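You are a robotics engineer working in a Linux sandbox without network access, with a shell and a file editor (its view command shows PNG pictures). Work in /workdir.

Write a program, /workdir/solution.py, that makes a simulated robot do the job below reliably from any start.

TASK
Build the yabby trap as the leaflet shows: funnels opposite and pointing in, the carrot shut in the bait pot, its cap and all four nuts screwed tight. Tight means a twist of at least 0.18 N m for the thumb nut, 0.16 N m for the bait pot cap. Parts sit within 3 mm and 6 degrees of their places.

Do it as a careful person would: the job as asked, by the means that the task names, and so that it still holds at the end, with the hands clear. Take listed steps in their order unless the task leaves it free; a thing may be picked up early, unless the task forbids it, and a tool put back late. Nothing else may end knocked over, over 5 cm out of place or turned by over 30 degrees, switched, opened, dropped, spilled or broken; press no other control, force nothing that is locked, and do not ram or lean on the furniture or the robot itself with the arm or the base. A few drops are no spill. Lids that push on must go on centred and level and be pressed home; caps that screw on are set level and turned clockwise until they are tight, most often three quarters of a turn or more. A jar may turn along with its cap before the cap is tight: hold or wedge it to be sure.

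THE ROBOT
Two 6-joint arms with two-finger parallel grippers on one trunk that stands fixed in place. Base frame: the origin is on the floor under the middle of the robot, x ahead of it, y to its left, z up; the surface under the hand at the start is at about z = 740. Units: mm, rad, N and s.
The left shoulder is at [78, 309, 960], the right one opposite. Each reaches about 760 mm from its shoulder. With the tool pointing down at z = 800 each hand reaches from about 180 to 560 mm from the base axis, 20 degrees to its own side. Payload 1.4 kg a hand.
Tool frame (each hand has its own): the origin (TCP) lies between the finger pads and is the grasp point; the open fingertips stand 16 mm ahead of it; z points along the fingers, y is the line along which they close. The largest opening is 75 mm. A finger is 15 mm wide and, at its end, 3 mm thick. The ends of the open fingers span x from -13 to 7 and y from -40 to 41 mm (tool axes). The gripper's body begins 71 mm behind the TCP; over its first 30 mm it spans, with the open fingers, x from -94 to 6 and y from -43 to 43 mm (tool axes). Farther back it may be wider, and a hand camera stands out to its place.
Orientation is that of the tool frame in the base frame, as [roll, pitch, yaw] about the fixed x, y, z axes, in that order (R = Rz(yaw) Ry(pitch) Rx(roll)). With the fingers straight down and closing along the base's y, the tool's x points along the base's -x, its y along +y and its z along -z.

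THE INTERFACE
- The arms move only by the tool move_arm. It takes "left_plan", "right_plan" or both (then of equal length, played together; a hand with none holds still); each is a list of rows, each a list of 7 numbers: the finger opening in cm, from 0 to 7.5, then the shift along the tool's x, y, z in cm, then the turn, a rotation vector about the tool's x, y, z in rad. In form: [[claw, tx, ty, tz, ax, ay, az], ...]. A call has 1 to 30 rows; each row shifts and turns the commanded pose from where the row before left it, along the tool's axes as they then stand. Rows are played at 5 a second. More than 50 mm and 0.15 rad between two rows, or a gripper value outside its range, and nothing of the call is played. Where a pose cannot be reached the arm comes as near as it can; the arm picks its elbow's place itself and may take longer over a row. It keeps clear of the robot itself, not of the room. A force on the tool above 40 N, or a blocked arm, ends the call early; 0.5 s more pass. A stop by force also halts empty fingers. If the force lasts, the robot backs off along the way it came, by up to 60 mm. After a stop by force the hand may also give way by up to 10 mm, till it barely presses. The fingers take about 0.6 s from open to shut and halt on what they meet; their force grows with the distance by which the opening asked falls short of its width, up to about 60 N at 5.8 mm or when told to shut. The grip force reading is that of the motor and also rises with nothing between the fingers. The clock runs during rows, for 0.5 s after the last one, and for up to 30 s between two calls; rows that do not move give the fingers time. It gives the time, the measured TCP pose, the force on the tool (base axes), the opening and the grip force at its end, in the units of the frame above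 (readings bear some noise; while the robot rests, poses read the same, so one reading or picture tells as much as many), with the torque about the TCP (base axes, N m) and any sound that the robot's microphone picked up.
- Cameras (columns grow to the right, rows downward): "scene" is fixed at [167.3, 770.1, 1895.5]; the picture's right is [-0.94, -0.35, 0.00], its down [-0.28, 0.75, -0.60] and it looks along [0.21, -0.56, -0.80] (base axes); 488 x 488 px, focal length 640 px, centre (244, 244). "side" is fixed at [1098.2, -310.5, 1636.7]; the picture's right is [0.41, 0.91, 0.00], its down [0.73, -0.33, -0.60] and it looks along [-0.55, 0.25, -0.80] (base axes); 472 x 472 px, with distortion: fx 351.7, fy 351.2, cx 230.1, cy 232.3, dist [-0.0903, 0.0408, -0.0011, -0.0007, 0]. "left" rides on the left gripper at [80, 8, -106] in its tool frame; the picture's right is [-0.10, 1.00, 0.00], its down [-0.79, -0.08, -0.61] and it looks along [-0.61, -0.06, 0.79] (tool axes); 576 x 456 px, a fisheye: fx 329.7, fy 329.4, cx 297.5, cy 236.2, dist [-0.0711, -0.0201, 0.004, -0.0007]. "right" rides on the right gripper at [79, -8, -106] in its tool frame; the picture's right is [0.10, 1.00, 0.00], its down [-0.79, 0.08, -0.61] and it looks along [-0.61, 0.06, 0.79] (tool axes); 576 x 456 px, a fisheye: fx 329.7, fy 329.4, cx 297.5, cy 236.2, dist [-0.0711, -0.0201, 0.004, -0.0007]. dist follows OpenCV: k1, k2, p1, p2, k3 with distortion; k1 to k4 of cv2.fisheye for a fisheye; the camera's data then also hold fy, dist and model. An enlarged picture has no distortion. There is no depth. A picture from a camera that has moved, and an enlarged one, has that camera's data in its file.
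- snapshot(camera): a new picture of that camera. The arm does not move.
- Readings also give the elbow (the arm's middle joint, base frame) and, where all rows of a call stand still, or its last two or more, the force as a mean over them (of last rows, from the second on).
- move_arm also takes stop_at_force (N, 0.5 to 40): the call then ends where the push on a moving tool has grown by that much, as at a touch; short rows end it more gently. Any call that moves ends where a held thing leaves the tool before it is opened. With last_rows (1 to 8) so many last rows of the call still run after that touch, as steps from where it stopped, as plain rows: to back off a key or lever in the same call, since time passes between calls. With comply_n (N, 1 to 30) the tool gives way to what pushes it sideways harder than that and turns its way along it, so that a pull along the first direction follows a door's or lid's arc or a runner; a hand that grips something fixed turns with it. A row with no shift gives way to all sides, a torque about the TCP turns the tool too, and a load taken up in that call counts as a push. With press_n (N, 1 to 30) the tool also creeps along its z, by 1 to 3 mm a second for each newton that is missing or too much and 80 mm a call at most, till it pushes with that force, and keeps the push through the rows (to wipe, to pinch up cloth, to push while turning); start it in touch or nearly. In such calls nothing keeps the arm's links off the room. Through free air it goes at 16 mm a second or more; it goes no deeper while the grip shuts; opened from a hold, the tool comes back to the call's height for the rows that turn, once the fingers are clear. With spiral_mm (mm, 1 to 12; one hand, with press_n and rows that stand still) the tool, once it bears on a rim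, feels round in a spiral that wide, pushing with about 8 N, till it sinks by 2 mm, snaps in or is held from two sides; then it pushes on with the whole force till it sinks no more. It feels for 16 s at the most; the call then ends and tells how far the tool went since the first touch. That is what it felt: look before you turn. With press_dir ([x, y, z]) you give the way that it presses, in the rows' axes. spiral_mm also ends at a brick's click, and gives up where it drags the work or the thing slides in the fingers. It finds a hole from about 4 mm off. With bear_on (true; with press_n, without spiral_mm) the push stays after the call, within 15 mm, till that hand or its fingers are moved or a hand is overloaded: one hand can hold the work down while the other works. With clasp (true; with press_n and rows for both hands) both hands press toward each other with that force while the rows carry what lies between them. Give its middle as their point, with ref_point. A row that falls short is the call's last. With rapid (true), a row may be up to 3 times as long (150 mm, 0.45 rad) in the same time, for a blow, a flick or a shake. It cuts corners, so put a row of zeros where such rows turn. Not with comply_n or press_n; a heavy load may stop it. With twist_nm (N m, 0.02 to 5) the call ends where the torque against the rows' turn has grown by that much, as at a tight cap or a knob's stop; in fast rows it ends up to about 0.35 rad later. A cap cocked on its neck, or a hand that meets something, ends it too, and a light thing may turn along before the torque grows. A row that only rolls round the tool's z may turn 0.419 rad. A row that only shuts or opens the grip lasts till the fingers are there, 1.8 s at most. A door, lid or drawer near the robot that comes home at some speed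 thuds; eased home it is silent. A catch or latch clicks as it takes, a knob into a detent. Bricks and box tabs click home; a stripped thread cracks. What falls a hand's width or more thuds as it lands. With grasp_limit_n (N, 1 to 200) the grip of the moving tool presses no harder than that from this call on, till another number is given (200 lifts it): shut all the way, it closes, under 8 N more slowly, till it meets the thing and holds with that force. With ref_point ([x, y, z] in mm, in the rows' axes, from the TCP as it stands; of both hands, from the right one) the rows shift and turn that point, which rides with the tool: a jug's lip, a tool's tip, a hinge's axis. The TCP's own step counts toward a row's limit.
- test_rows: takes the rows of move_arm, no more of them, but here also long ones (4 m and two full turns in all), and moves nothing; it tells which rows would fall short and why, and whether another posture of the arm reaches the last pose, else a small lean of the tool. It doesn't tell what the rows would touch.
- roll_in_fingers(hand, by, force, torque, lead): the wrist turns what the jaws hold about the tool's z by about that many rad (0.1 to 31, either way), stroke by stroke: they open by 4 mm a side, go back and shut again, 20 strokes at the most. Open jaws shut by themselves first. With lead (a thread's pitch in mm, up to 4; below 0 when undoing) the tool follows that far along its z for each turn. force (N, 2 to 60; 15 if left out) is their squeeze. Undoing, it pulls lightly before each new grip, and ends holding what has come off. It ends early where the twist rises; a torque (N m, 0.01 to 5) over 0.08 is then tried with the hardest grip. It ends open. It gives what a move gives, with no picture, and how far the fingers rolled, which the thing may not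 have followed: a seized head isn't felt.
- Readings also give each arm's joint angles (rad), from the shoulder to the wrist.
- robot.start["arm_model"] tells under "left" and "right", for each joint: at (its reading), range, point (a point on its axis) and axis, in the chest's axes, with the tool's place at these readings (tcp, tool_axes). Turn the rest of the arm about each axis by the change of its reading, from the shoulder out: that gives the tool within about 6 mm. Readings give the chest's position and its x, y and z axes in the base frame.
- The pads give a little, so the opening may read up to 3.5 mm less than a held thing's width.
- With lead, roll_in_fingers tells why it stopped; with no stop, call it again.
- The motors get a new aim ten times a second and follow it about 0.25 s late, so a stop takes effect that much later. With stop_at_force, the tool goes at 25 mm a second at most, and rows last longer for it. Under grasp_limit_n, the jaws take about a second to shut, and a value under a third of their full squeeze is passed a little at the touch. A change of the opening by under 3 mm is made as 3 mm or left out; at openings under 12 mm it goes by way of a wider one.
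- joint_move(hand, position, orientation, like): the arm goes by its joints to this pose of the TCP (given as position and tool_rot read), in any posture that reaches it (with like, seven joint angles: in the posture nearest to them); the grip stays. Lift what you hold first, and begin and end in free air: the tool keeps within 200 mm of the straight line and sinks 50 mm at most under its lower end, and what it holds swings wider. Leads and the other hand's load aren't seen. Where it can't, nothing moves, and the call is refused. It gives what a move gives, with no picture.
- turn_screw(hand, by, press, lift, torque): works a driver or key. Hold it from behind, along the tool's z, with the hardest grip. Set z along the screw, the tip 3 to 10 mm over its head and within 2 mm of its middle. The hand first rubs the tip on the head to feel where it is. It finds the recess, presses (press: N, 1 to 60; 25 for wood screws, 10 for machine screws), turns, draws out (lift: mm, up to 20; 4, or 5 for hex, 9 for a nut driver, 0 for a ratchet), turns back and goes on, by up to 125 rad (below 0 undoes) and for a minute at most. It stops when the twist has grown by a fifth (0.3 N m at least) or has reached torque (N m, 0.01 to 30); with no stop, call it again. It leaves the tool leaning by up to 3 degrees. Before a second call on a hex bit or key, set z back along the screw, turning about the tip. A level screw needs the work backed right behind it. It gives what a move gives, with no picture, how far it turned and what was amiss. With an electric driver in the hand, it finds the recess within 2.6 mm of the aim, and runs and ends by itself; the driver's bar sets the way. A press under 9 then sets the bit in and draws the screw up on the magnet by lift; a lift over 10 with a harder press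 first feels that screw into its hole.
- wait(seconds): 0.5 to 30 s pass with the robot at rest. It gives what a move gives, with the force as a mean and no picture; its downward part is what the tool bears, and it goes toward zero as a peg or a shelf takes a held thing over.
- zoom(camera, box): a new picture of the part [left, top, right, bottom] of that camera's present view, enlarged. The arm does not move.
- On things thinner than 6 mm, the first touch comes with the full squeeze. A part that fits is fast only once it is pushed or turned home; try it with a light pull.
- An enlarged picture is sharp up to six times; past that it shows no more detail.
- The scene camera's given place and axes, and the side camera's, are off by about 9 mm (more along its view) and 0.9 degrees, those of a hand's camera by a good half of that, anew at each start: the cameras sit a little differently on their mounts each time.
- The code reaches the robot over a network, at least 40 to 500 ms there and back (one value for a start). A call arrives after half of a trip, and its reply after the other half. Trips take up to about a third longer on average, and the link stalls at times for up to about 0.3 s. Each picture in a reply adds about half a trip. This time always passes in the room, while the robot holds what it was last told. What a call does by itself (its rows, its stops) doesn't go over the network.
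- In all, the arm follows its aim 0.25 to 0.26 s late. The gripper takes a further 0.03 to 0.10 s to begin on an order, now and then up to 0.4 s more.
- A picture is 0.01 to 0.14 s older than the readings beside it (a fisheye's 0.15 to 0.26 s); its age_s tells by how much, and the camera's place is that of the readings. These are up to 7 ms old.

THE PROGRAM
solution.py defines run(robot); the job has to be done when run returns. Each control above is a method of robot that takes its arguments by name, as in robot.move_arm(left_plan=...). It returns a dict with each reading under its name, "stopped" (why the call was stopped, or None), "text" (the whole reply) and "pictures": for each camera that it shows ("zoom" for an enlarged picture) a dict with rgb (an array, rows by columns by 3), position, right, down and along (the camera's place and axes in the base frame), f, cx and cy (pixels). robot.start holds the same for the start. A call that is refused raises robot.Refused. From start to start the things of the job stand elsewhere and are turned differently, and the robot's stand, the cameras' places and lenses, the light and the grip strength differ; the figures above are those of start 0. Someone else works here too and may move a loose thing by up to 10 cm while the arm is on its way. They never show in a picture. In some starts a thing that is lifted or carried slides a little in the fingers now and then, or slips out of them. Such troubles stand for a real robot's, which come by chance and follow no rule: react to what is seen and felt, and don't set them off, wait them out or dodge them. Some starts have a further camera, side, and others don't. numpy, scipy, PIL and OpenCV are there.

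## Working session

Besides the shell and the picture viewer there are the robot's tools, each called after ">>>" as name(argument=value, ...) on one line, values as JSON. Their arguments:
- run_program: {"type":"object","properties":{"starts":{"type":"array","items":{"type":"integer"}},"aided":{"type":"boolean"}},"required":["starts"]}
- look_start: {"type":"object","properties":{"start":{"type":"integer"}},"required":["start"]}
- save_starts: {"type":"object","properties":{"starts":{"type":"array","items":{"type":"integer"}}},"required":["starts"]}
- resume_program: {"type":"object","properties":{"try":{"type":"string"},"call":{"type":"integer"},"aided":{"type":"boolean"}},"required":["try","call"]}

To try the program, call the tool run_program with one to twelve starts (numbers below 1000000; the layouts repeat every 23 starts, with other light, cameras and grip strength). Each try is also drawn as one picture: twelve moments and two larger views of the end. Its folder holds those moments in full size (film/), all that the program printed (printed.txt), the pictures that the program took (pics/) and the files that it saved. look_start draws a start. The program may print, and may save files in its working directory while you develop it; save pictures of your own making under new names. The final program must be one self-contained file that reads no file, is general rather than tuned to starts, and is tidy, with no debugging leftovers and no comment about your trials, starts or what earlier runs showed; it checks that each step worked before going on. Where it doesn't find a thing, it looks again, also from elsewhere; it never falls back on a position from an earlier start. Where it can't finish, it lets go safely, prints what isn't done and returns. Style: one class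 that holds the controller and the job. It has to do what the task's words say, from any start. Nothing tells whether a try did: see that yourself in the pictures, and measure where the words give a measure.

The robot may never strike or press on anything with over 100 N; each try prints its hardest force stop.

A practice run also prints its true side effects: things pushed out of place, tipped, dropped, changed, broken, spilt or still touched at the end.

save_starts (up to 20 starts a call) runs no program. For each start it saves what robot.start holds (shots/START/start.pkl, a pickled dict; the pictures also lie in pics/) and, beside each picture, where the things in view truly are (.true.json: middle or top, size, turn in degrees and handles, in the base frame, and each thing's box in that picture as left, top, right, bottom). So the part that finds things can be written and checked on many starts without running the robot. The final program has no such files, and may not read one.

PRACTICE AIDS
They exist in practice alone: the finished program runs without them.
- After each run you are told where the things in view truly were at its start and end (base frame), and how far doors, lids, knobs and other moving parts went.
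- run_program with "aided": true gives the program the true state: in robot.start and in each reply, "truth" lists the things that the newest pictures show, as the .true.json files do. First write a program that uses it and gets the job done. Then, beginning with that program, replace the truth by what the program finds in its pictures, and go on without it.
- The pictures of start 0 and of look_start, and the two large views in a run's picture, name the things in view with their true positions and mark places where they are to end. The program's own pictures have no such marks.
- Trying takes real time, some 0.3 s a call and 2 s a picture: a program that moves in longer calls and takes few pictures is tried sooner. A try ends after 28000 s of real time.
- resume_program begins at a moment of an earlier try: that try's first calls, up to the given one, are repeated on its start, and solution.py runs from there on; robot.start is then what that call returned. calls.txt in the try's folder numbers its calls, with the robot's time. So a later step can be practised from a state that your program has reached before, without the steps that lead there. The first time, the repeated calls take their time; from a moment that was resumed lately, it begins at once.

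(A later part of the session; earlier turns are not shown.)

```bash
cd /workdir; cat src/e_handle.py
```

```text
    # -------------------------------------------------------------- taking and leaving parts

    def rest(self, hand):
        return self.travel(hand, shift(255, 390 * SIDE[hand], 1010) @ spin(1, -0.15) @ DOWN)

    def make_way(self, hand, tools):
        """Sends the other arm to rest if it stands near the hand's coming poses."""
        other = OTHER[hand]
        coming = self.balls(hand, self.reach(hand, np.array(tools))[0], rough_hand_balls(hand, 75))
        standing = self.balls(other, self.true_joints(other), rough_hand_balls(other, 75))
        if self.arms[other].load is None and room_to_balls(standing, coming).min() < 50:
            self.rest(other)

    def go(self, hand, goal, *then):
        """Travels to a pose, with the other arm out of the way."""
        self.make_way(hand, [goal, *then])
        if not (self.travel(hand, goal) or self.rest(OTHER[hand]) and self.travel(hand, goal)):
            raise Setback(f"the {hand} arm found no way")

    def ease(self, hand, tools):
        """How comfortable the worst of a series of tool poses (first axis) is; negative if out of reach."""
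        return np.minimum(self.reach(hand, tools)[1].min(0), 0.45)

    @staticmethod
    def stages(hold, tool):
        """The tool's poses for taking a part: near it, nearer, on it and lifted."""
        return np.array([tool @ shift(z=-BACK_OFF), tool @ shift(z=-BACK_OFF / 2), tool, shift(z=hold.lift) @ tool])

    def choose_grasp(self, part, hold, goals, rise, costs=0.0):
        """The best hand, grasp and goal for taking a part to one of some goals, or None."""
        usable = np.any([above_table(hand, hold.opening, self.pose(part) @ hold.grasps) for hand in SIDE], 0)
        ways, choices = hold.grasps[usable], []
        taking, placed = self.stages(hold, self.pose(part) @ ways), goals[:, None] @ ways
        placing = np.array([placed, shift(z=rise) @ placed, placed @ shift(z=-BACK_OFF / 2)])
        blind = room_between(self.solids([part]), carry_balls(taking[2], SIGHT)) < 0
        for hand in SIDE:
            (at_part, part_ease), (at_goal, goal_ease) = self.reach(hand, taking), self.reach(hand, placing)
            part_ease, goal_ease = part_ease.min(0).clip(0, 0.45), goal_ease.min(0).clip(0, 0.45)
            cost = (hold.costs[usable] + 6 * blind + np.reshape(costs, (-1, 1)) + 0.05 / (part_ease + 0.03)
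                    + 0.1 / (goal_ease + 0.03) + strain(at_part).max(0) + strain(at_goal).max(0))
            good = (part_ease > 0.02) & (goal_ease > 0.06) & above_table(hand, hold.opening, placed)
            ranks = np.where(good, cost, np.inf).argsort(0).argsort(0)
            good &= above_table(hand, hold.opening, taking[2]) & (ranks < 4)
            room, found = self.room_check(hand, [part], hold.opening, grasping=True), 0
            for goal, grasp in np.argwhere(good)[np.argsort(cost[good])]:
                rooms = room(np.vstack([at_part[:, grasp], at_goal[:, goal, grasp]]))
                if rooms.min() > 1:
                    choices.append(SimpleNamespace(hand=hand, hold=hold, grasp=ways[grasp], goal=goals[goal],
                                                   cost=cost[goal, grasp] + 3 / rooms[:4].min() + 3 / rooms[4:].min()))
                    found += 1
                if found == 24:
                    break
        return min(choices, default=None, key=lambda choice: choice.cost)

    def settle(self, hand, goal, within=1.2, tries=2):
        """Slides to a pose until the pads stand there."""
        for _ in range(tries):
            self.slide(hand, goal)
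            if length(carry(self.tool(hand), PAD) - carry(goal, PAD))[0] < within:
                break

    def see(self, hand, part):
        """Measures a part in a close picture of it; from low down, glare takes the colour off a nut's top."""
        picture = self.close_up(hand, self.outline(part))
        nut = part.kind == "nut" and hand in SIDE
        seen = self.track(picture, part, STRAY) or nut and self.measure(picture, part, 0.3)
        if seen and nut and part.strayed and self.pose(part)[2, 2] > 0.9:
            if hub_shows(picture, self.relation(self.cameras[hand], part)[0]):
                self.rebase(part, None, self.pose(part) @ tilted("nut", PI), [1e-4, 1e-4, 1e-4, 3, 3, 0.05])
                raise Setback("the nut lies upside down")
        return seen

    def view(self, hand, bodies, target, distances, keep_clear=()):
        """Takes a hand's camera to where it learns most about bodies, clear of some poses of the other hand."""
        other = OTHER[hand]
        tools, joints = self.viewpoints(hand, target, distances)
        for tool in keep_clear:
            coming = self.balls(other, self.reach(other, tool)[0], rough_hand_balls(other, 40))
            good = room_to_balls(coming, self.balls(hand, joints, rough_hand_balls(hand, 75))) > 25
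            tools, joints = tools[good], joints[good]
        few = self.random.permutation(len(tools))[:45]
        merit = [sum(self.insight(hand, tools[k], body) for body in bodies)
                 - length((joints[k] - self.true_joints(hand)) * LEVERS) / 400 for k in few]
        self.arms[hand].claw = 75.0
        return any(self.travel(hand, tools[k]) for k in few[np.argsort(merit)[::-1][:4]])

    def take(self, part, choice):
        """Closes a hand on a part, after a look from near it and another from between the fingers."""
        hand, hold, grasp = choice.hand, choice.hold, choice.grasp
        arm = self.arms[hand]
        arm.claw, arm.hold = hold.opening, hold
        self.go(hand, *self.stages(hold, self.pose(part) @ grasp))
        for _ in range(3):
            if not self.see(hand, part):
                setback = self.lose(part, "is not where it was")
                self.look(hand)
                raise setback
            off = twist(inverse(self.tool(hand)) @ self.pose(part) @ grasp)
            if length(off[3:] / [3, 2, 3]) < 1:
                break
            if off[5] > BACK_OFF / 2 and abs(off[4]) > 6:
                self.settle(hand, self.pose(part) @ grasp @ shift(z=-off[5]), 2)
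            self.settle(hand, self.pose(part) @ grasp, 2)
        self.grip(hand, 0.0, grasp_limit_n=hold.squeeze)
        if abs(arm.gap - hold.width) > min(4, 0.6 * hold.width):
            raise self.lose(part, "was missed by the fingers")
        off = twist(inverse(self.tool(hand)) @ self.pose(part) @ grasp) * [0, 1, 0, 1, 0, 1]
        local = motion(off) @ inverse(grasp)
        sigmas = np.multiply(GRIPPED, SQUAT if part.kind in ROUND else 1)
        self.rebase(part, arm.tool, local, sigmas, inverse(local) @ shift(*PAD[0]))
        arm.load = part

    def pick(self, part, choice):
        self.take(part, choice)
        self.slide(choice.hand, shift(z=choice.hold.lift) @ self.tool(choice.hand))

    def holder(self, part):
        return next((hand for hand, arm in self.arms.items() if arm.load is part), None)

    def holding_at(self, hand, pose):
        """The tool's pose that puts its load at a pose."""
        return pose @ inverse(self.arms[hand].load.local)

    def release(self, hand):
        """Stops pressing, opens the fingers and backs off as far as the joints allow."""
        arm = self.arms[hand]
        self.slide(hand, self.tool(hand), free=False, rest=0)
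        arm.load = None
        self.grip(hand, arm.hold.opening, grasp_limit_n=200)
        arm.claw = min(arm.claw, arm.gap + 1)
        aways = self.tool(hand) @ shift(z=-BACK_OFF * np.array([1, 0.75, 0.5]))
        self.slide(hand, aways[np.minimum(self.reach(hand, aways)[1], 0).argmax()], step=18, rest=0)

    def leave_on_table(self, hand, doubt):
        """Lets go of a load that touches the table, and measures it where it comes to rest."""
        part = self.arms[hand].load
        pose, turn = self.pose(part), 1e-4 if part.kind in ROUND else doubt / 100
        posture, yaw = tilted(part.kind, PI * (pose[2, 2] < 0)), heading(pose)
        if abs(pose[2, 2]) < 0.5:
            posture, yaw, turn = tilted(part.kind, PI / 2), math.atan2(pose[1, 2], pose[0, 2]), 0.1
        place = on_table(*(pose @ inverse(posture))[:2, 3], yaw)
        self.rebase(part, None, place @ posture, [1e-4, 1e-4, turn, doubt, doubt, 0.05], inverse(posture))
        self.release(hand)
        if not self.see(hand, part):
            raise self.lose(part, "is not where it was left")

    def put_down(self, hand, spot):
        """Sets the load gently on a spot of the table."""
        part = self.arms[hand].load
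        self.go(hand, self.holding_at(hand, shift(z=self.arms[hand].hold.lift) @ spot), self.holding_at(hand, spot))
        self.see_load(self.picture(hand), part)
        self.slide(hand, self.holding_at(hand, shift(z=4) @ spot), step=8)
        path = self.reach(hand, self.holding_at(hand, shift(z=[2, 0]) @ spot))[0]
        self.follow(hand, path, free=False, push=self.giving(hand, path, (0, 0, -1 - part.shape.weight), PAD[0]))
        self.leave_on_table(hand, 3)

    def free_spots(self, part, keep_clear, turns=(0.0,), shared=False):
        """Good spots for a part on the table, off the poses that the base or the rim will pass, and their costs.

        They lie in the reach of one hand or, if they are shared, of both.
        """
        pose, balls = self.pose(part), part.shape.balls[::len(part.shape.balls) // 120 + 1]
        least_depth, least_room = (-40, 20) if part.kind == "rim" else (45, 40)
        spots = on_table(*np.mgrid[0:720:20, -660:661:20].reshape(2, -1, 1), heading(pose) + np.array(turns))
        spots = spots.reshape(-1, 4, 4)
        depth = self.table_depth[cell_of(carry(spots, balls[:, :3]))].min(1)
        spots, depth = spots[depth > least_depth], depth[depth > least_depth]
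        outs = [out_from(hand, spots) for hand in SIDE]
        out = np.max(outs, 0) - 150 if shared else np.min(outs, 0)
        solids = self.solids([part]) + [(way @ SQUARE[0], SQUARE[1]) for way in keep_clear]
        solids.append((keep_clear[-1] @ SQUARE[0], SQUARE[1] + least_room - 20))
        room = room_between(solids, carry_balls(spots, balls), 90.0)
        costs = (length(spots[:, :2, 3] - pose[:2, 3]) / 300 + np.maximum(np.abs(out - 310) - 70, 0) / 80
                 + ((90 - room) / 45) ** 2 + np.maximum(-depth, 0) / 20)
        best = [k for k in np.argsort(costs) if room[k] > least_room][:60 * len(turns):3]
        return spots[best], costs[best]

    def put_away(self, hand):
        """Sets the load down on a free spot that suits the way it is held."""
        spots, costs = self.free_spots(self.arms[hand].load, self.pose(self.base)[None])
        spots = spots[:, None] @ spin(2, ALL_ROUND)
        joints, margin = self.reach(hand, self.holding_at(hand, spots))
        room = self.room_check(hand, grasping=True)(joints)
        costs = costs[:, None] + 0.3 / margin.clip(0.001, 0.45) + 20 / room.clip(0.1, 30)
        self.put_down(hand, spots[np.unravel_index(costs.argmin(), costs.shape)])

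    def set_aside(self, part, keep_clear, shared=False):
        """Moves a part to a free spot within easy reach; tells whether there is a way to do so."""
        turns = np.arange(-2, 3) * (0.2 if part.kind == "rim" else 0.4)
        spots, costs = self.free_spots(part, keep_clear, turns, shared)
        for hold in (HOLDS[part.kind], by_the_tips(HOLDS[part.kind])) if len(spots) else ():
            choice = self.choose_grasp(part, hold, spots, hold.lift, costs)
            if choice is not None:
                self.pick(part, choice)
                self.put_down(choice.hand, choice.goal)
                return True
        return False

    def turn_over(self, part):
        """Sets a toppled part down in a free place, as nearly upright as the hand can.

        A post or the carrot may stand on whichever end suits the hand; a nut has to stand on its hub.
        What can only be laid down again is laid across the way it lay, for the next try.
        """
        pose, tilts, choices = self.pose(part), np.array(TOPPLING[part.kind][2]), []
        alike = [pose, pose @ tilted(part.kind, PI)]
        if part.kind == "nut":
            alike = pose @ spin(2, ALL_ROUND[:12 if pose[2, 2] < -0.7 else 1:2])
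        spots, costs = (found[:8] for found in self.free_spots(part, self.pose(self.base)[None]))
        goals = (spots[:, None, None] @ spin(2, ALL_ROUND[::2, None]) @ [tilted(part.kind, tilt) for tilt in tilts])
        costs = costs[:, None, None] + 10 * tilts + np.abs(goals[..., :2, 2] @ pose[:2, 2])
        for local, hold in itertools.product(alike, RIGHTING[part.kind]):
            part.local = local
            choices.append((self.choose_grasp(part, hold, goals.reshape(-1, 4, 4), hold.lift, costs.ravel()), local))
        choice, part.local = min(choices, key=lambda pair: pair[0].cost if pair[0] else np.inf)
        if choice is None:
            raise Setback(f"the {part.kind} has toppled where it cannot be righted")
        self.pick(part, choice)
        self.put_down(choice.hand, choice.goal)

    def plan_haul(self, part, goals, costs):
        """The best way for the base or the rim to one of some goals, and the parts that have to go first."""
        others = [other for other in self.parts if other.known and other is not part and other.parent is not self.base]
        balls = [carry_balls(self.pose(other), other.shape.balls[other.shape.balls[:, 2] < 25]) for other in others]
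        start, best = self.pose(part), (np.inf, None, None)
        for k, bend in itertools.product(np.argsort(costs), (0.0, 0.25, 0.45)):
            if costs[k] > best[0]:
                break
            way = goals[k][:2, 3] - start[:2, 3]
            corner = shift(*way * [bend, -bend]) @ between(start, goals[k], 2)[0]
            poses = np.vstack([[start], between(start, corner, 10), between(corner, goals[k], 10)])
            cost, blockers = costs[k] + bend, []
            for other, filling in zip(others, balls):
                room = room_between([SQUARE], carry_balls(inverse(poses), filling), 60.0)
                touched = room.min() < min(12, room[0] - 2) or room[-1] < 12
                if other.kind in HOLDS and other.parent is None and other is not self.base:
                    blocks = touched or other.kind != "rim" and room[-1] < 55
                    blockers += [other] * bool(blocks)
                    cost += blocks * (3 if other.kind == "rim" else 0.5)
                else:
                    cost += np.inf if touched else 3 / max(room[4:].min(), 3)
            if cost < best[0]:
                best = cost, poses, blockers
        if best[1] is None:
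            raise Setback(f"there is no way to draw the {part.kind} nearer")
        return best[1:]

    def haul(self, part, hold, goals, costs):
        """Clears a way and draws the base or the rim over the table to one of some goals."""
        for _ in self.parts:
            self.recheck()
            poses, blockers = self.plan_haul(part, goals, costs)
            if not any(self.set_aside(blocker, poses) for blocker in blockers):
                break
        choice = self.choose_grasp(part, hold, poses[-1:], 0)
        if blockers or choice is None:
            raise Setback(f"the {part.kind} cannot be drawn nearer")
        hand, friction = choice.hand, 2.0
        self.make_way(hand, poses @ choice.grasp)
        self.take(part, choice)
        for count, place in enumerate([*poses[2::2], poses[-1], poses[-1]]):
            if count in (3, 6, 8):
                self.track(self.picture(hand), part, (0.002, 0.002, 0.02, 0.7, 0.7, 0.3))
            goal = self.holding_at(hand, place)
            goal[2, 3] = self.tool(hand)[2, 3] + np.clip(goal[2, 3] - self.tool(hand)[2, 3], -3, 3)
            way = (goal - self.tool(hand))[:3, 3] * [1, 1, 0]
            if length(way) > 5:
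                path = self.reach(hand, between(self.tool(hand), goal, 4))[0]
                way /= length(way)
                if self.follow(hand, path, rest=0, free=False, push=self.giving(hand, path, friction * way, PAD[0])):
                    break
                friction = np.clip(friction + 0.12 * (goal - self.tool(hand))[:3, 3] @ way, 0, 14)
        self.leave_on_table(hand, 8)

    def choose_hand_over(self, part, goals, rise):
        """How to pick a wall so that the other hand, which gets it turned round, can take it to one of some goals."""
        give, take, choices = HOLDS["give wall"], HOLDS["take wall"], []
        for giver, way in itertools.product(SIDE, (0, 1)):
            at_part = self.ease(giver, self.stages(give, self.pose(part) @ give.grasps[way]))
            at_goal = self.ease(OTHER[giver], np.array([goals, shift(z=rise) @ goals]) @ take.grasps[1 - way])
            choices.append(SimpleNamespace(hand=giver, hold=give, grasp=give.grasps[way], goal=goals[at_goal.argmax()],
                                           cost=-min(at_part, at_goal.max())))
        return min((choice for choice in choices if choice.cost < -0.03), default=None, key=lambda choice: choice.cost)

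    def hand_over(self, giver):
        """Passes a wall from hand to hand over the trap."""
        part, take, taker = self.arms[giver].load, HOLDS["take wall"], OTHER[giver]
        station = shift(200, 30 * SIDE[giver], TABLE + ROD_TOP + 25) @ spin(2, -1.31 * SIDE[giver])
        self.go(giver, station @ HOLDS["give wall"].grasps[0])
        if self.view(taker, [part], self.outline(part).mean(0), (200, 300)):
            self.see_load(self.picture(taker), part)
        far_end = int(inverse(part.local)[0, 3] < 0)
        self.take(part, SimpleNamespace(hand=taker, hold=take, grasp=take.grasps[far_end]))
        self.release(giver)
```

View /workdir/runs/055_start393/film.png

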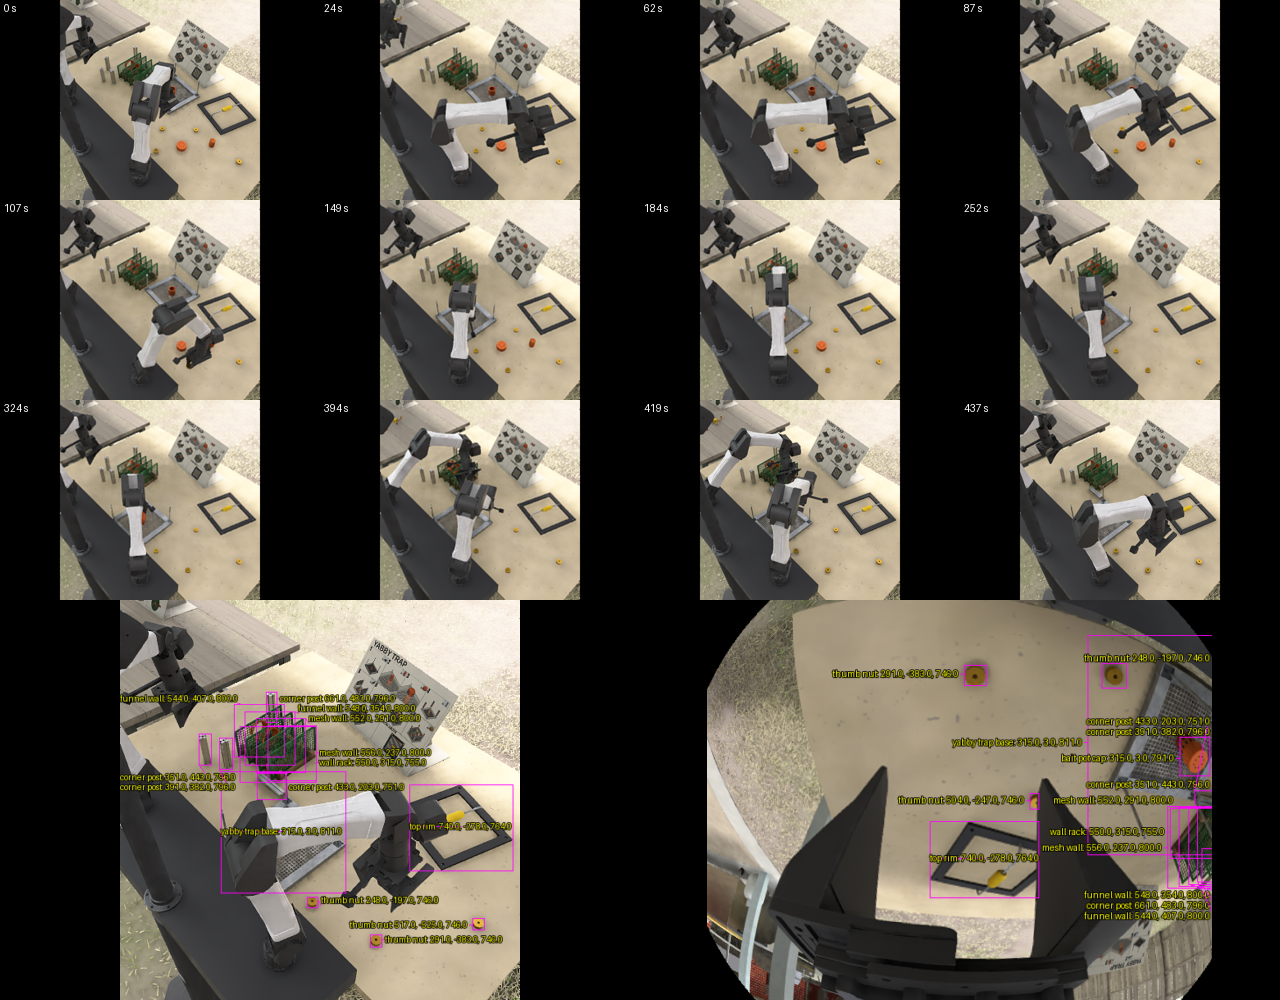

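```bash
cd /workdir; cat src/a_geometry.py
```

```text
"""Builds the yabby trap with two soft arms and the cameras on their hands.

One Kalman filter holds the errors of both arms, the mounts of the cameras and the place of
every part; it is fed by fitting edge models of the parts to pictures.  The base is drawn into
the reach of both arms.  Each part is then picked, measured in the hand, felt into its seat and
checked in a picture.  Lengths are in mm, angles in rad, forces in N.
"""
import contextlib
import itertools
import math
import re
from types import SimpleNamespace

import cv2
import numpy as np
from scipy.optimize import linear_sum_assignment
from scipy.sparse.csgraph import dijkstra

PI = math.pi
TABLE = 740.0


# ------------------------------------------------------------------ rigid motions

def spin(axis, angle):
    """Pose(s) turned about the x (0), y (1) or z (2) axis."""
    angle = np.asarray(angle, float)
    pose = np.tile(np.eye(4), angle.shape + (1, 1))
    i, j = (axis + 1) % 3, (axis + 2) % 3
    pose[..., i, i] = pose[..., j, j] = np.cos(angle)
    pose[..., j, i] = np.sin(angle)
    pose[..., i, j] = -np.sin(angle)
    return pose


def shift(x=0.0, y=0.0, z=0.0):
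    """Pose(s) shifted along the axes."""
    x, y, z = np.broadcast_arrays(x, y, z)
    pose = np.tile(np.eye(4), x.shape + (1, 1))
    pose[..., 0, 3], pose[..., 1, 3], pose[..., 2, 3] = x, y, z
    return pose


def inverse(pose):
    return np.linalg.inv(pose)


def motion(vector):
    """The pose of a rotation vector and a shift."""
    pose = shift(*vector[3:])
    pose[:3, :3] = cv2.Rodrigues(np.array(vector[:3], float))[0]
    return pose


def twist(pose):
    """The rotation vector and the shift of a pose."""
    turn = pose[:3, :3]
    axis = np.array([turn[2, 1] - turn[1, 2], turn[0, 2] - turn[2, 0], turn[1, 0] - turn[0, 1]]) / 2
    sine = np.linalg.norm(axis)
    angle = math.atan2(sine, (np.trace(turn) - 1) / 2)
    axis = axis * angle / max(sine, 1e-12) if angle < 3 else cv2.Rodrigues(turn)[0].ravel()
    return np.r_[axis, pose[:3, 3]]


def adjoint(pose):
    """Carries a twist from a body's own axes into those that its pose is given in."""
    turn = pose[:3, :3]
    return np.block([[turn, np.zeros((3, 3))], [np.cross(pose[:3, 3], turn.T).T, turn]])


def carry(pose, points):
    """Points given in a body's axes, in the axes that its pose(s) is given in."""
    return np.asarray(points, float) @ np.swapaxes(pose[..., :3, :3], -1, -2) + pose[..., None, :3, 3]


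def heading(pose):
    return math.atan2(pose[1, 0], pose[0, 0])


def wrap(angle, period=2 * PI):
    return (angle + period / 2) % period - period / 2


def length(vectors):
    return np.sqrt((np.asarray(vectors) ** 2).sum(-1))


def on_table(x, y, yaw=0.0):
    return shift(x, y, TABLE) @ spin(2, yaw)


def between(start, goal, steps, braking=1):
    """Poses on the straight way to a goal; with a braking over 1 they close up toward it."""
    turn, way = twist(inverse(start) @ goal)[:3], goal[:3, 3] - start[:3, 3]
    return np.array([shift(*(way * part)) @ start @ motion(np.r_[turn * part, 0, 0, 0])
                     for part in 1 - np.linspace(1, 0, steps + 1)[1:] ** braking])


# ------------------------------------------------------------------ the arms

SIDE = {"left": 1, "right": -1}
OTHER = {"left": "right", "right": "left"}
DOWN = spin(1, PI)
UPPER_ARM, FOREARM, FOREARM_BEND = 264.0, math.hypot(245, 60), math.atan2(60, 245)
FLANGE_TO_TOOL = np.array([44.0, 0.0, 166.3])
LOWEST = np.array([-2.583, -1.536, FOREARM_BEND + 0.15, -1.536, 0.035, -2.059])
HIGHEST = np.array([3.019, 2.059, 3.054, 1.536, 3.107, 2.059])
STIFFNESS = np.array([80.0, 80.0, 80.0, 10.0, 10.0, 10.0]) * 1000
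FRICTION_LAG = np.array([5.0, 10.5, 5.0, 5.0, 6.0, 5.5]) / 1000
LEVERS = np.array([450, 450, 350, 220, 170, 110])
PLAY = 0.0011
# Typical values and spreads of a joint's offset, play, flex by torque, and backlash by way and by load.
JOINT_ERRORS = np.array([[0] * 6, [0] * 6, [0, 0.7, 1, 6, 3, 0], [-2.3, -0.5, -0.3, 0, -0.7, -0.4],
                         [0, 0, 0, 1, 0.7, 0]]) / 1000
JOINT_SPREADS = np.array([[16] * 6, [PLAY * 1000] * 6, [0.01, 0.7, 1, 4, 4, 0.01], [1.2] + [0.5] * 5,
                          [0.01, 0.01, 0.01, 1, 1, 0.01]]) / 1000
LINK_WEIGHTS = ((1, (0, 0, 130), 15.0), (2, (-50, 0, 120), 10.0), (3, (0, 0, 40), 4.5),
                (4, (0, 0, 20), 4.0), (5, (0, 0, 70), 7.5))


def links(hand, joints):
    """Poses of the six links and of the tool."""
    side, q = SIDE[hand], np.moveaxis(np.asarray(joints, float), -1, 0)
    steps = (shift(60, 300 * side, 960) @ spin(2, -side * q[0]), shift(20) @ spin(1, q[1]),
             shift(z=UPPER_ARM) @ spin(1, q[2]), shift(-60, 0, 245) @ spin(1, q[3]),
             shift(z=74) @ spin(0, side * (PI / 2 - q[4])), spin(2, -side * q[5]), shift(*FLANGE_TO_TOOL))
    return list(itertools.accumulate(steps, np.matmul))


def solve(hand, tool):
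    """Joint angles for tool pose(s), and how far they stay inside their limits."""
    side, turn = SIDE[hand], tool[..., :3, :3]
    wrist = tool[..., :3, 3] - turn @ FLANGE_TO_TOOL - [60, 300 * side, 960]
    bearing = np.arctan2(wrist[..., 1], wrist[..., 0])
    local = spin(2, -bearing)[..., :3, :3] @ turn
    pitch = wrap(np.arctan2(local[..., 0, 2], local[..., 2, 2]) - 2.5) + 2.5
    lean = -np.arcsin(np.clip(local[..., 1, 2], -1, 1))
    rest = (spin(0, -lean) @ spin(1, -pitch))[..., :3, :3] @ local
    roll = np.arctan2(rest[..., 1, 0], rest[..., 0, 0])
    out = length(wrist[..., :2]) - 20 - 74 * np.sin(pitch)
    up = wrist[..., 2] - 74 * np.cos(pitch)
    cosine = (out ** 2 + up ** 2 - UPPER_ARM ** 2 - FOREARM ** 2) / (2 * UPPER_ARM * FOREARM)
    bend = np.arccos(np.clip(cosine, -1, 1))
    shoulder = np.arctan2(out, up) - np.arctan2(FOREARM * np.sin(bend), UPPER_ARM + FOREARM * np.cos(bend))
    elbow = bend + FOREARM_BEND
    joints = np.stack([-side * bearing, shoulder, elbow, pitch - shoulder - elbow,
                       PI / 2 - side * lean, -side * roll], -1)
    return joints, np.minimum(joints - LOWEST, HIGHEST - joints).min(-1)


def strain(joints):
    """The cost of a rolled wrist and of a stretched elbow, with which the arm would swing."""
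    return 0.1 * np.abs(joints[..., 5]) + 4 * np.maximum(1 - joints[..., 2], 0) ** 2


def out_from(hand, pose):
    """How far pose(s) lie from the upright axis of a shoulder."""
    return length(pose[..., :2, 3] - [60, 300 * SIDE[hand]])


def joint_twists(hand, frames):
    """Column by column, the twist that each joint gives to the tool, in the room's axes."""
    side = SIDE[hand]
    axes = np.stack([sign * frame[..., :3, k] for frame, k, sign in
                     zip(frames, (2, 1, 1, 1, 0, 2), (-side, 1, 1, 1, -side, -side))], -1)
    points = np.stack([frame[..., :3, 3] for frame in frames[:6]], -1)
    return np.concatenate([axes, np.cross(points, axes, axis=-2)], -2)


def point_rates(twists, point):
    """How a point moves with each of the twists (3 rows)."""
    return np.cross(twists[..., :3, :], point[..., None], axis=-2) + twists[..., 3:, :]


def own_weight(hand, frames):
    """The torque of the arm's weight on each joint, in N m."""
    twists, torque = joint_twists(hand, frames), 0.0
    for link, centre, weight in LINK_WEIGHTS:
        rising = point_rates(twists, carry(frames[link], [centre])[..., 0, :])[..., 2, :]
        torque = torque - weight * rising * (np.arange(6) <= link)
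    return torque / 1000


def chain(start, end, radius, spacing=None):
    """Balls (x, y, z, radius) along a line."""
    count = int(length(np.subtract(end, start)) / (spacing or radius)) + 2
    return np.c_[np.linspace(start, end, count), np.full(count, radius)]


FINGER_Z = np.array([14.9, 5.0, -12.0, -25.0, -40.0, -52.0, -62.0])
FINGER_THICKNESS = np.array([1.75, 3.44, 6.34, 11.63, 17.79, 22.43, 22.71])


def finger_balls():
    """Balls that fill the finger on the tool's +y side when the hand is shut."""
    rows = [[(x, 0.4, 14.8, 1.2) for x in (-5, 6.8)]]
    for z, radius, back in ((12.5, 2.2, -8), (8, 2.5, -13), (3, 2.9, -18), (-3, 3.3, -24), (-10, 4, -31),
                            (-18, 5.5, -40), (-28, 8, -53), (-40, 11, -76), (-54, 13, -104)):
        rows.append(chain((8 - radius, radius - 0.6, z), (back + radius, radius - 0.6, z), radius, 2.4 * radius))
    return np.vstack(rows)


FINGER = finger_balls()
PALM = np.vstack([chain((x, -38, -86), (x, 38, -86), 17, 26) for x in (-10, -33, -56, -79)]
                 + [chain((-44, 0, -115), (-44, 0, -190), 34)])
CAMERA = np.vstack([chain((x, 0, z), (x, 16, z), 8, 17) for x, z in ((88, -108), (95, -117), (86, -124))]
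                   + [chain((76, 8, -120), (-10, 0, -133), 8, 16)])
ARM = ((1, chain((0, 0, 150), (0, 0, 264), 48)), (2, chain((-45, 0, 0), (-60, 0, 245), 46)),
       (3, np.array([[-45.0, 0, 74, 42], [0, 0, 74, 40]])))


def hand_balls(hand, gap):
    """Balls that fill a hand, in the tool's axes; the camera's come last."""
    finger = FINGER + [0, gap / 2, 0, 0]
    return np.vstack([finger, finger * [1, -1, 1, 1], PALM, CAMERA * [1, SIDE[hand], 1, 1]])


def rough_hand_balls(hand, gap):
    """A few large balls that hold a hand."""
    return np.array([[0, 0, 4, gap / 2 + 14], [-15, 0, -25, gap / 2 + 24], [-25, 0, -72, gap / 2 + 38],
                     [-75, 0, -72, gap / 2 + 38], [-44, 0, -140, 42], [-44, 0, -190, 40],
                     [88, 8 * SIDE[hand], -116, 22], [50, 0, -125, 20], [15, 0, -130, 20]])


def above_table(hand, gap, tools):
    """At which tool poses a hand stays off the table."""
    balls = hand_balls(hand, gap)
    return (tools[..., 2, :3] @ balls[:, :3].T - balls[:, 3]).min(-1) + tools[..., 2, 3] > TABLE + 1.5


def carry_balls(pose, balls):
    centres = carry(pose, balls[..., :3])
    return np.concatenate([centres, np.broadcast_to(balls[..., 3:], centres.shape[:-1] + (1,))], -1)


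def arm_balls(hand, joints, tool_balls):
    frames = links(hand, joints)
    return np.concatenate([carry_balls(frames[link], balls) for link, balls in ARM + ((6, tool_balls),)], -2)


# ------------------------------------------------------------------ shapes of the parts

SLABS = np.array([[1, 0, 0], [0, 1, 0], [0, 0, 1], [0.7071, 0.7071, 0], [0.7071, -0.7071, 0]])
ROD_SPAN, ROD_TOP, POST_HEIGHT, WALL_LENGTH, WALL_HEIGHT = 112.0, 142.0, 112.0, 210.0, 105.0
POT_TOP, SOCKET_FLOOR, SOCKET_DEPTH, RIM_THICKNESS, GRIP_HEIGHT = 46.2, 10.0, 6.0, 6.5, 36.0
POST_TOP, NUT_HEIGHT = SOCKET_FLOOR + POST_HEIGHT, 12.4
QUARTERS = spin(2, np.arange(4) * PI / 2)
CORNERS = QUARTERS @ shift(ROD_SPAN, ROD_SPAN)
SLOTS = QUARTERS @ shift(0, -ROD_SPAN, 16)
RACK_SLOTS = shift(0, np.array([-79.0, -25.0, 29.0, 83.0]), 8) @ spin(0, 0.04)


def block(low, high, pose=np.eye(4)):
    """A solid: its pose, and its half widths across the five SLABS."""
    half = np.subtract(high, low) / 2
    return pose @ shift(*np.add(low, half)), np.r_[half, [(half[0] + half[1]) * 0.7071] * 2]


def drum(radius, bottom, top, pose=np.eye(4)):
    return pose @ shift(z=(bottom + top) / 2), np.array([radius, radius, (top - bottom) / 2, radius, radius])


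def circle(radius, count=24):
    angles = np.arange(count) * 2 * PI / count
    return np.c_[np.cos(angles), np.sin(angles)] * radius * (1 + (PI / count) ** 2 / 3)


def rectangle(half_x, half_y=None):
    return np.array([[1, 1], [-1, 1], [-1, -1], [1, -1]]) * [half_x, half_y or half_x]


def prism(outline, bottom, top, pose=np.eye(4), creases="", parts="tbv"):
    """Edges of a prism whose outline has the material on its left.

    An edge is five rows: its two ends, the normals of its two faces, and whether it also shows
    between two lit faces.  The letters name the top, the bottom and the upright edges.
    """
    edges, count = [], len(outline)
    along = np.roll(outline, -1, 0) - outline
    normals = np.c_[along[:, 1], -along[:, 0], np.zeros(count)] / length(along)[:, None]
    for i in range(count):
        here, there = outline[i], outline[(i + 1) % count]
        for part, start, end, face in (("t", (*here, top), (*there, top), (0, 0, 1)),
                                       ("b", (*here, bottom), (*there, bottom), (0, 0, -1)),
                                       ("v", (*here, bottom), (*here, top), normals[i - 1])):
            hollow = part == "v" and np.cross(normals[i - 1], normals[i])[2] < 0
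            if part in parts and not hollow:
                edges.append([*carry(pose, [start, end]), pose[:3, :3] @ normals[i], pose[:3, :3] @ face,
                              [part in creases] * 3])
    return edges


def shape(edges, solids, colour=None, weight=0.0, leading=((0, 0, 0),)):
    """The model of a part: edges to see it by, solids and balls that fill it, and the points that enter first."""
    balls = []
    for pose, half in solids:
        radius = min(max(half[:3].min(), 7.0), 14.0)
        axes = [np.linspace(-span, span, int(span / radius + 1.9)) for span in np.maximum(half[:3] - radius, 0)]
        centres = carry(pose, list(itertools.product(*axes)))
        balls.append(np.c_[centres, np.full(len(centres), radius)])
    return SimpleNamespace(edges=np.array(edges, float), solids=solids, colour=colour, weight=weight,
                           leading=np.array(leading, float),
                           balls=np.vstack(balls) if balls else np.zeros((0, 4)))


def joined(whole, part, pose):
    """A shape with another one added at a pose."""
    edges = part.edges.copy()
    edges[:, :2], edges[:, 2:4] = carry(pose, edges[:, :2]), edges[:, 2:4] @ pose[:3, :3].T
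    solids = whole.solids + [(pose @ solid, half) for solid, half in part.solids]
    return shape(np.vstack([whole.edges, edges]), solids)


def base_shape():
    edges = (prism(rectangle(127), 0, 16, creases="t") + prism(rectangle(100)[::-1], 6, 16, creases="t", parts="t")
             + prism(circle(21.6), 22, POT_TOP, parts="tv")
             + prism(circle(17.6)[::-1], 6, POT_TOP, creases="t", parts="t"))
    solids = [drum(21.6, 0, POT_TOP), block((-100, -100, 0), (100, 100, 6))]
    for quarter, corner in zip(QUARTERS, CORNERS):
        edges += prism(circle(3, 12), 22, ROD_TOP - 1, corner, parts="v")
        edges += prism(circle(2, 8), 0, ROD_TOP, corner, creases="t", parts="t")
        solids += [block((100, -127, 0), (127, 127, 16), quarter), drum(3, 16, ROD_TOP, corner)]
    return shape(edges, solids)


def post_shape():
    face = [(11, -2.5, 0), (6, -2.5, 0), (6, 2.5, 0), (11, 2.5, 0), (11, 11, 0)]
    outline = carry(QUARTERS, face).reshape(-1, 3)[:, :2]
    edges = (prism(outline, 0, POST_HEIGHT, creases="tb")
             + prism(rectangle(3.5)[::-1], 0, POST_HEIGHT, creases="tb", parts="tb"))
    return shape(edges, [block((-11, -11, 0), (11, 11, POST_HEIGHT))], weight=1.0)


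def wall_shape(funnel):
    solids = [block((-WALL_LENGTH / 2, -2, 0), (WALL_LENGTH / 2, 2, WALL_HEIGHT))]
    if funnel:
        solids.append(drum(35, 0, 20, shift(z=WALL_HEIGHT / 2) @ spin(0, -PI / 2)))
    return shape(prism(rectangle(WALL_LENGTH / 2, 1.75), 0, WALL_HEIGHT), solids, "green", 0.5,
                 [(end * WALL_LENGTH / 2, 0, 0) for end in (-1, 1)])


def rack_shape():
    """The rack, which is seen by the four walls that stand in it."""
    edges = [edge for slot in RACK_SLOTS for edge in prism(rectangle(WALL_LENGTH / 2, 1.75), 0, WALL_HEIGHT, slot)]
    solids = [block((-85, -102, 0), (85, 106, 8))] + [block((x, -95, 8), (x + 20, 99, 28)) for x in (-82, 62)]
    return shape(edges, solids, "green")


def rim_shape():
    along_x = shift(z=GRIP_HEIGHT) @ spin(1, PI / 2)
    edges = prism(rectangle(125), 0, RIM_THICKNESS) + prism(rectangle(99)[::-1], 0, RIM_THICKNESS)
    solids = [drum(13, -28, 28, along_x), drum(3, -108, 108, along_x)]
    for quarter in QUARTERS:
        solids.append(block((99, -125, 0), (125, 125, RIM_THICKNESS), quarter))
    solids += [drum(4, RIM_THICKNESS, GRIP_HEIGHT, shift(x)) for x in (-109, 109)]
    return shape(edges, solids, None, 2.0, CORNERS[:, :3, 3])


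def leaflet_shape():
    """A board of the size A3 that leans back on its foot."""
    lean = spin(1, PI / 6)
    return shape(prism(rectangle(1, 210), 0, 297, lean),
                 [block((-1, -210, 0), (3, 210, 297), lean), block((0, -210, 0), (190, 210, 1))])


def lathe(profile, pose=np.eye(4), count=36):
    """Outline edges of a convex body turned from (radius, height) pairs that rise."""
    profile = np.array([(0, profile[0][1]), *profile, (0, profile[-1][1])], float)
    slope = np.diff(profile, axis=0)
    normals = np.c_[slope[:, 1], np.zeros(len(slope)), -slope[:, 0]] / length(slope)[:, None]
    corners = np.c_[profile[:, 0] * (1 + (PI / count) ** 2 / 3), np.zeros(len(profile)), profile[:, 1]]
    edges, none = [], np.zeros(3)
    for k in range(count):
        before, here, middle, there = pose @ spin(2, (k + np.array([-0.5, 0, 0.5, 1])) * 2 * PI / count)
        points, faces = carry(here, corners), normals @ middle[:3, :3].T
        for i in range(1, len(profile) - 1):
            edges.append([points[i], carry(there, corners)[i], faces[i - 1], faces[i], none])
            if i < len(profile) - 2:
                edges.append([points[i], points[i + 1], before[:3, :3] @ normals[i], faces[i], none])
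    return edges


def round_shape(profile, colour, weight):
    radius, height = np.max(profile, 0)
    return shape(lathe(profile), [drum(radius, 0, height)], colour, weight)


def fingers_shape(gap):
    """The outlines of the two fingers as the hand's own camera sees them."""
    edges = []
    for side in (-1, 1):
        outer = np.c_[7.87 + (16 - FINGER_Z) * 0.011, gap / 2 + FINGER_THICKNESS, FINGER_Z]
        inner = np.array([[-50, gap / 2 + 1.94, -33.2], [-5.36, gap / 2 - 0.81, 14.9], [7.87, gap / 2 - 0.81, 14.9]])
        for line, outward in ((outer, side), (inner, -side)):
            line = line * [1, side, 1]
            edges += [[*ends, (-1, outward * 0.01, 1), (1, 0, -1), (1, 1, 1)] for ends in zip(line, line[1:])]
    return shape(edges, [])


SHAPES = {"base": base_shape(), "post": post_shape(), "mesh wall": wall_shape(False),
          "funnel wall": wall_shape(True), "rack": rack_shape(), "rim": rim_shape(), "leaflet": leaflet_shape(),
          "fingers": fingers_shape(75),
          "nut": round_shape(((6.9, 0), (13.1, 2.4), (13.1, NUT_HEIGHT)), "brass", 0.4),
          "cap": round_shape(((25.9, 0), (25.9, 22.7), (24.2, 24.4)), "orange", 0.2),
          "carrot": round_shape(((13.0, 0), (14.6, 9.4), (14.5, 47.5), (13.6, 48.6)), "orange", 0.3)}
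KIT = {"base": 1, "rack": 1, "leaflet": 1, "rim": 1, "cap": 1, "carrot": 1, "nut": 4, "post": 4,
       "mesh wall": 2, "funnel wall": 2}
ROUND = ("nut", "cap", "carrot")
# Half width and half height of the parts that can topple, and the tilts at which they may be set down.
TOPPLING = {"carrot": (14.5, 24.3, (0, 0.17, PI / 2)), "post": (11.0, POST_HEIGHT / 2, (0, 0.08, PI / 2)),
            "nut": (13.1, NUT_HEIGHT / 2, (0.15, 0.35, PI / 2, 1.74, PI))}
TRUNK = (block((-70, -440, 770), (160, 440, 862)), drum(45, 860, 1900),
         drum(62, 860, 990, shift(60, 300)), drum(62, 860, 990, shift(60, -300)))
SQUARE = block((-127, -127, 0), (127, 127, ROD_TOP))
LAYER = block((-200, -900, TABLE), (1000, 900, TABLE + ROD_TOP))


def tilted(kind, tilt):
    """The pose of a part that touches the table at a tilt, with its middle over the origin."""
    radius, middle, _ = TOPPLING.get(kind, (0, 0, ()))
    return shift(z=radius * abs(math.sin(tilt)) + middle * abs(math.cos(tilt))) @ spin(1, tilt) @ shift(z=-middle)


def room_between(solids, balls, far=45.0):
    """The least room, up to a far limit, between the solids and the balls (last two axes)."""
    flat = balls.reshape(-1, 4)
    room = np.full(len(flat), far)
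    for pose, half in solids:
        extent = np.abs(pose[:3, :3]) @ half[:3] + far
        near = np.flatnonzero(flat[:, 2] - flat[:, 3] < pose[2, 3] + extent[2])
        for axis in (1, 0):
            near = near[np.abs(flat[near, axis] - pose[axis, 3]) - flat[near, 3] < extent[axis]]
        if len(near):
            beyond = np.abs((flat[near, :3] - pose[:3, 3]) @ (pose[:3, :3] @ SLABS.T)) - half
            distance = np.maximum(length(np.maximum(beyond[:, :3], 0)), beyond.max(1))
            room[near] = np.minimum(room[near], distance - flat[near, 3])
    return room.reshape(balls.shape[:-1]).min(-1)


def room_to_balls(others, balls):
    """The least room between two sets of balls; the second may have further leading axes."""
    square = ((balls[..., :3] ** 2).sum(-1)[..., None] - 2 * balls[..., :3] @ others[:, :3].T
              + (others[:, :3] ** 2).sum(-1))
    return (np.sqrt(np.maximum(square, 0)) - others[:, 3] - balls[..., 3:]).min((-1, -2))


def hidden(points, solids, balls):
    """Which points (camera axes) lie behind the solids or the balls."""
    distance = length(points)
    rays = points / distance[:, None]
    depth = rays @ balls[:, :3].T
    aside = length(balls[:, :3]) ** 2 - depth ** 2
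    covered = ((aside < balls[:, 3] ** 2) & (depth > 0) & (depth < distance[:, None] + balls[:, 3] / 2)).any(1)
    for pose, half in solids:
        normals = pose[:3, :3] @ SLABS.T
        inner = half - 0.4
        if half[3] == half[0]:
            inner = inner * [0.92, 0.92, 1, 0.92, 0.92]
        rate, middle = rays @ normals + 1e-9, pose[:3, 3] @ normals
        first, second = (middle - inner) / rate, (middle + inner) / rate
        enter, leave = np.minimum(first, second).max(1), np.maximum(first, second).min(1)
        covered |= (enter < leave) & (leave > 0) & (enter < distance)
    return covered


# ------------------------------------------------------------------ how the parts are held and where they go

PAD = np.array([[1.0, 0.0, 9.0]])
BACK_OFF = 60.0
# The lines of sight from between the pads to the hand's camera, on a part and backed off from it.
SIGHT = np.vstack([chain(PAD[0], (80, 0, -106 - back), 6)[3:] for back in (0, BACK_OFF)])
UPRIGHT_REACH = 438.0
GRIPPED = (0.012, 0.025, 0.012, 1.2, 0.5, 1.2)  # sigmas of a part's place in the fingers that have just shut
SLIDE = (0.01, 0.03, 0.01, 1.0, 0.1, 2.0)  # sigmas of its creep in them
SQUAT = (0.3, 0.3, 0.3, 0.5, 1.0, 0.8)  # how much of both is left for a round part, which hardly swings
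NUDGE = (0, 0, 0.002, 0.5, 0.5, 0)  # sigmas of the base's creep on the table
STRAY = (0.001, 0.001, 0.002, 0.4, 0.4, 0.15)  # sigmas of what the filter may miss about a standing part
ON_ROD = (0.004, 0.004, 0.26, 0.5, 0.5, 3.5)  # sigmas of a post that may not be in its socket
RACKED = (0.04, 0.002, 0.006, 2, 1.5, 0.7)  # sigmas of a wall's place in its slot of the rack
ASKEW = (0.1, 0.04, 0.06, 30, 7, 8)  # sigmas of a wall that has fallen back onto the rack
ALL_ROUND, BOTH_WAYS = np.arange(24) * PI / 12, (0, PI)
TILTS = np.radians([0, 10, 20, 30, 37, 44, 50])
WALL_PINCH = WALL_HEIGHT - 9


def grasps(points, yaws, tilts, best_tilt=None, leans=(0.0,)):
    """Tool poses in a part's axes that put the pads on one of the points (x, z, cost), and their costs."""
    rows = np.array([(*point, yaw, tilt, lean) for point in points for yaw in yaws for tilt in tilts for lean in leans])
    x, z, cost, yaw, tilt, lean = rows.T
    poses = spin(2, yaw) @ shift(x, 0, z) @ spin(0, lean) @ spin(1, -tilt) @ DOWN @ shift(*-PAD[0])
    return poses, cost + 2 * lean ** 2 + (0 if best_tilt is None else 2 * (tilt - best_tilt) ** 2)


def hold(grasp_set, width, opening, lift, squeeze=200, clear_of=()):
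    """A way to hold a part: the grasps, the fingers' gap on it and before it, and how far it is first lifted."""
    poses, costs = grasp_set
    hands = np.vstack([hand_balls(hand, opening) for hand in SIDE])
    room = np.min([room_between(clear_of, carry_balls(poses @ shift(z=-back), hands)) for back in (0, 30, 60)], 0)
    return SimpleNamespace(grasps=poses[room > 6], costs=(costs + 3 / room)[room > 6], width=width, opening=opening,
                           lift=lift, squeeze=squeeze)


def by_the_tips(usual):
    """A hold with the part nearer to the ends of the fingers, which reaches a little farther."""
    return SimpleNamespace(**dict(vars(usual), grasps=usual.grasps @ shift(4.5, 0, -5.4)))


def seats(places, height, yaws, contact, sinks=0.0):
    """Place by place, the poses on the base at which a part is let go.

    With them go the height at which it first touches and how far it sinks afterwards.
    """
    poses = (places @ shift(z=height))[:, None] @ spin(2, np.array(yaws, float))
    return SimpleNamespace(places=poses, contact=contact, rise=contact + 25 - poses[0, 0, 2, 3], sinks=sinks)


WALL_HOLD = hold(grasps([(x, WALL_PINCH, abs(x) / 80) for x in (0, -25, 25, -50, -70)], BOTH_WAYS, TILTS[:6], 0.35),
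                 3, 26, 45)
HOLDS = {"nut": hold(grasps([(0, 10, 0), (0, 12.2, 0.3)], ALL_ROUND, TILTS, 0), 24, 48, 35),
         "cap": hold(grasps([(0, 17, 0)], ALL_ROUND, TILTS, 0), 51, 75, 35),
         "upright cap": hold(grasps([(0, 17, 0)], ALL_ROUND, [0], 0), 51, 75, 35),
         "carrot": hold(grasps([(0, 45, 0)], ALL_ROUND, TILTS, 0), 28, 54, 35, 20),
         "post": hold(grasps([(0, 80, 0), (0, 95, 0.2), (0, 105, 0.5)], ALL_ROUND[::6], np.r_[TILTS, 0.98, 1.08], 0.45),
                      22, 48, 30),
         "mesh wall": WALL_HOLD, "funnel wall": WALL_HOLD,
         "give wall": hold(grasps([(-70, WALL_PINCH, 0)], BOTH_WAYS, TILTS[4:5], 0), 3, 26, 45),
         "take wall": hold(grasps([(-50, WALL_PINCH, 0)], BOTH_WAYS, TILTS[5:6], 0), 3, 30, 0),
         "rim": hold(grasps([(x, GRIP_HEIGHT, abs(x) / 60) for x in (0, -10)], BOTH_WAYS, TILTS[:6], 0.2,
                            np.radians(np.arange(-50, 51, 10))), 25, 48, 30),
         "wire": hold(grasps([(x, GRIP_HEIGHT - 1, 0) for x in (-60, -80)], BOTH_WAYS, TILTS, 0.5), 5, 34, 0),
         "base": hold(grasps([(0, 36, 0)], ALL_ROUND, TILTS, 0.5), 43, 75, 0, clear_of=SHAPES["base"].solids[1:])}
ANY_TILT = np.radians(np.arange(-180, 180, 2.5))
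# Holds for toppled parts; a nut on its edge can be taken by its knurl or by its faces.
RIGHTING = {"carrot": [hold(grasps([(0, 35, 0)], BOTH_WAYS, ANY_TILT), 28, 54, 35, 20)],
            "post": [hold(grasps([(0, 80, 0)], BOTH_WAYS, ANY_TILT), 22, 48, 35)],
            "nut": [hold(grasps([(0, 0, 0), (0, NUT_HEIGHT, 0)], np.add.outer(BOTH_WAYS, [0, -0.4, 0.4]).ravel(),
                                ANY_TILT), 24, 42, 35),
                    hold(grasps([(0, NUT_HEIGHT / 2, 0)], [0], ANY_TILT[::2], leans=(-PI / 2, PI / 2)), 11, 32, 35)]}
MIDDLE = np.eye(4)[None]
# In the leaflet's order.  The rim's handle runs along the funnel walls.
SEATS = {"carrot": seats(MIDDLE, 20, ALL_ROUND, POT_TOP), "cap": seats(MIDDLE, 43, ALL_ROUND, POT_TOP, 5),
         "post": seats(CORNERS, SOCKET_FLOOR, ALL_ROUND[::6], ROD_TOP),
         "mesh wall": seats(SLOTS[1::2], 0, BOTH_WAYS, POST_TOP), "funnel wall": seats(SLOTS[::2], 0, [0], POST_TOP),
         "rim": seats(MIDDLE, POST_TOP, BOTH_WAYS, ROD_TOP), "nut": seats(CORNERS, 135.5, ALL_ROUND, ROD_TOP, 5.5)}
THREADS = {"nut": SimpleNamespace(pitch=1.0, tight=360.0, grasp=grasps([(0, 11.5, 0)], [0], [0], 0)[0][0]),
           "cap": SimpleNamespace(pitch=4.0, tight=280.0, grasp=grasps([(0, 17, 0)], [0], [0], 0)[0][0])}
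```

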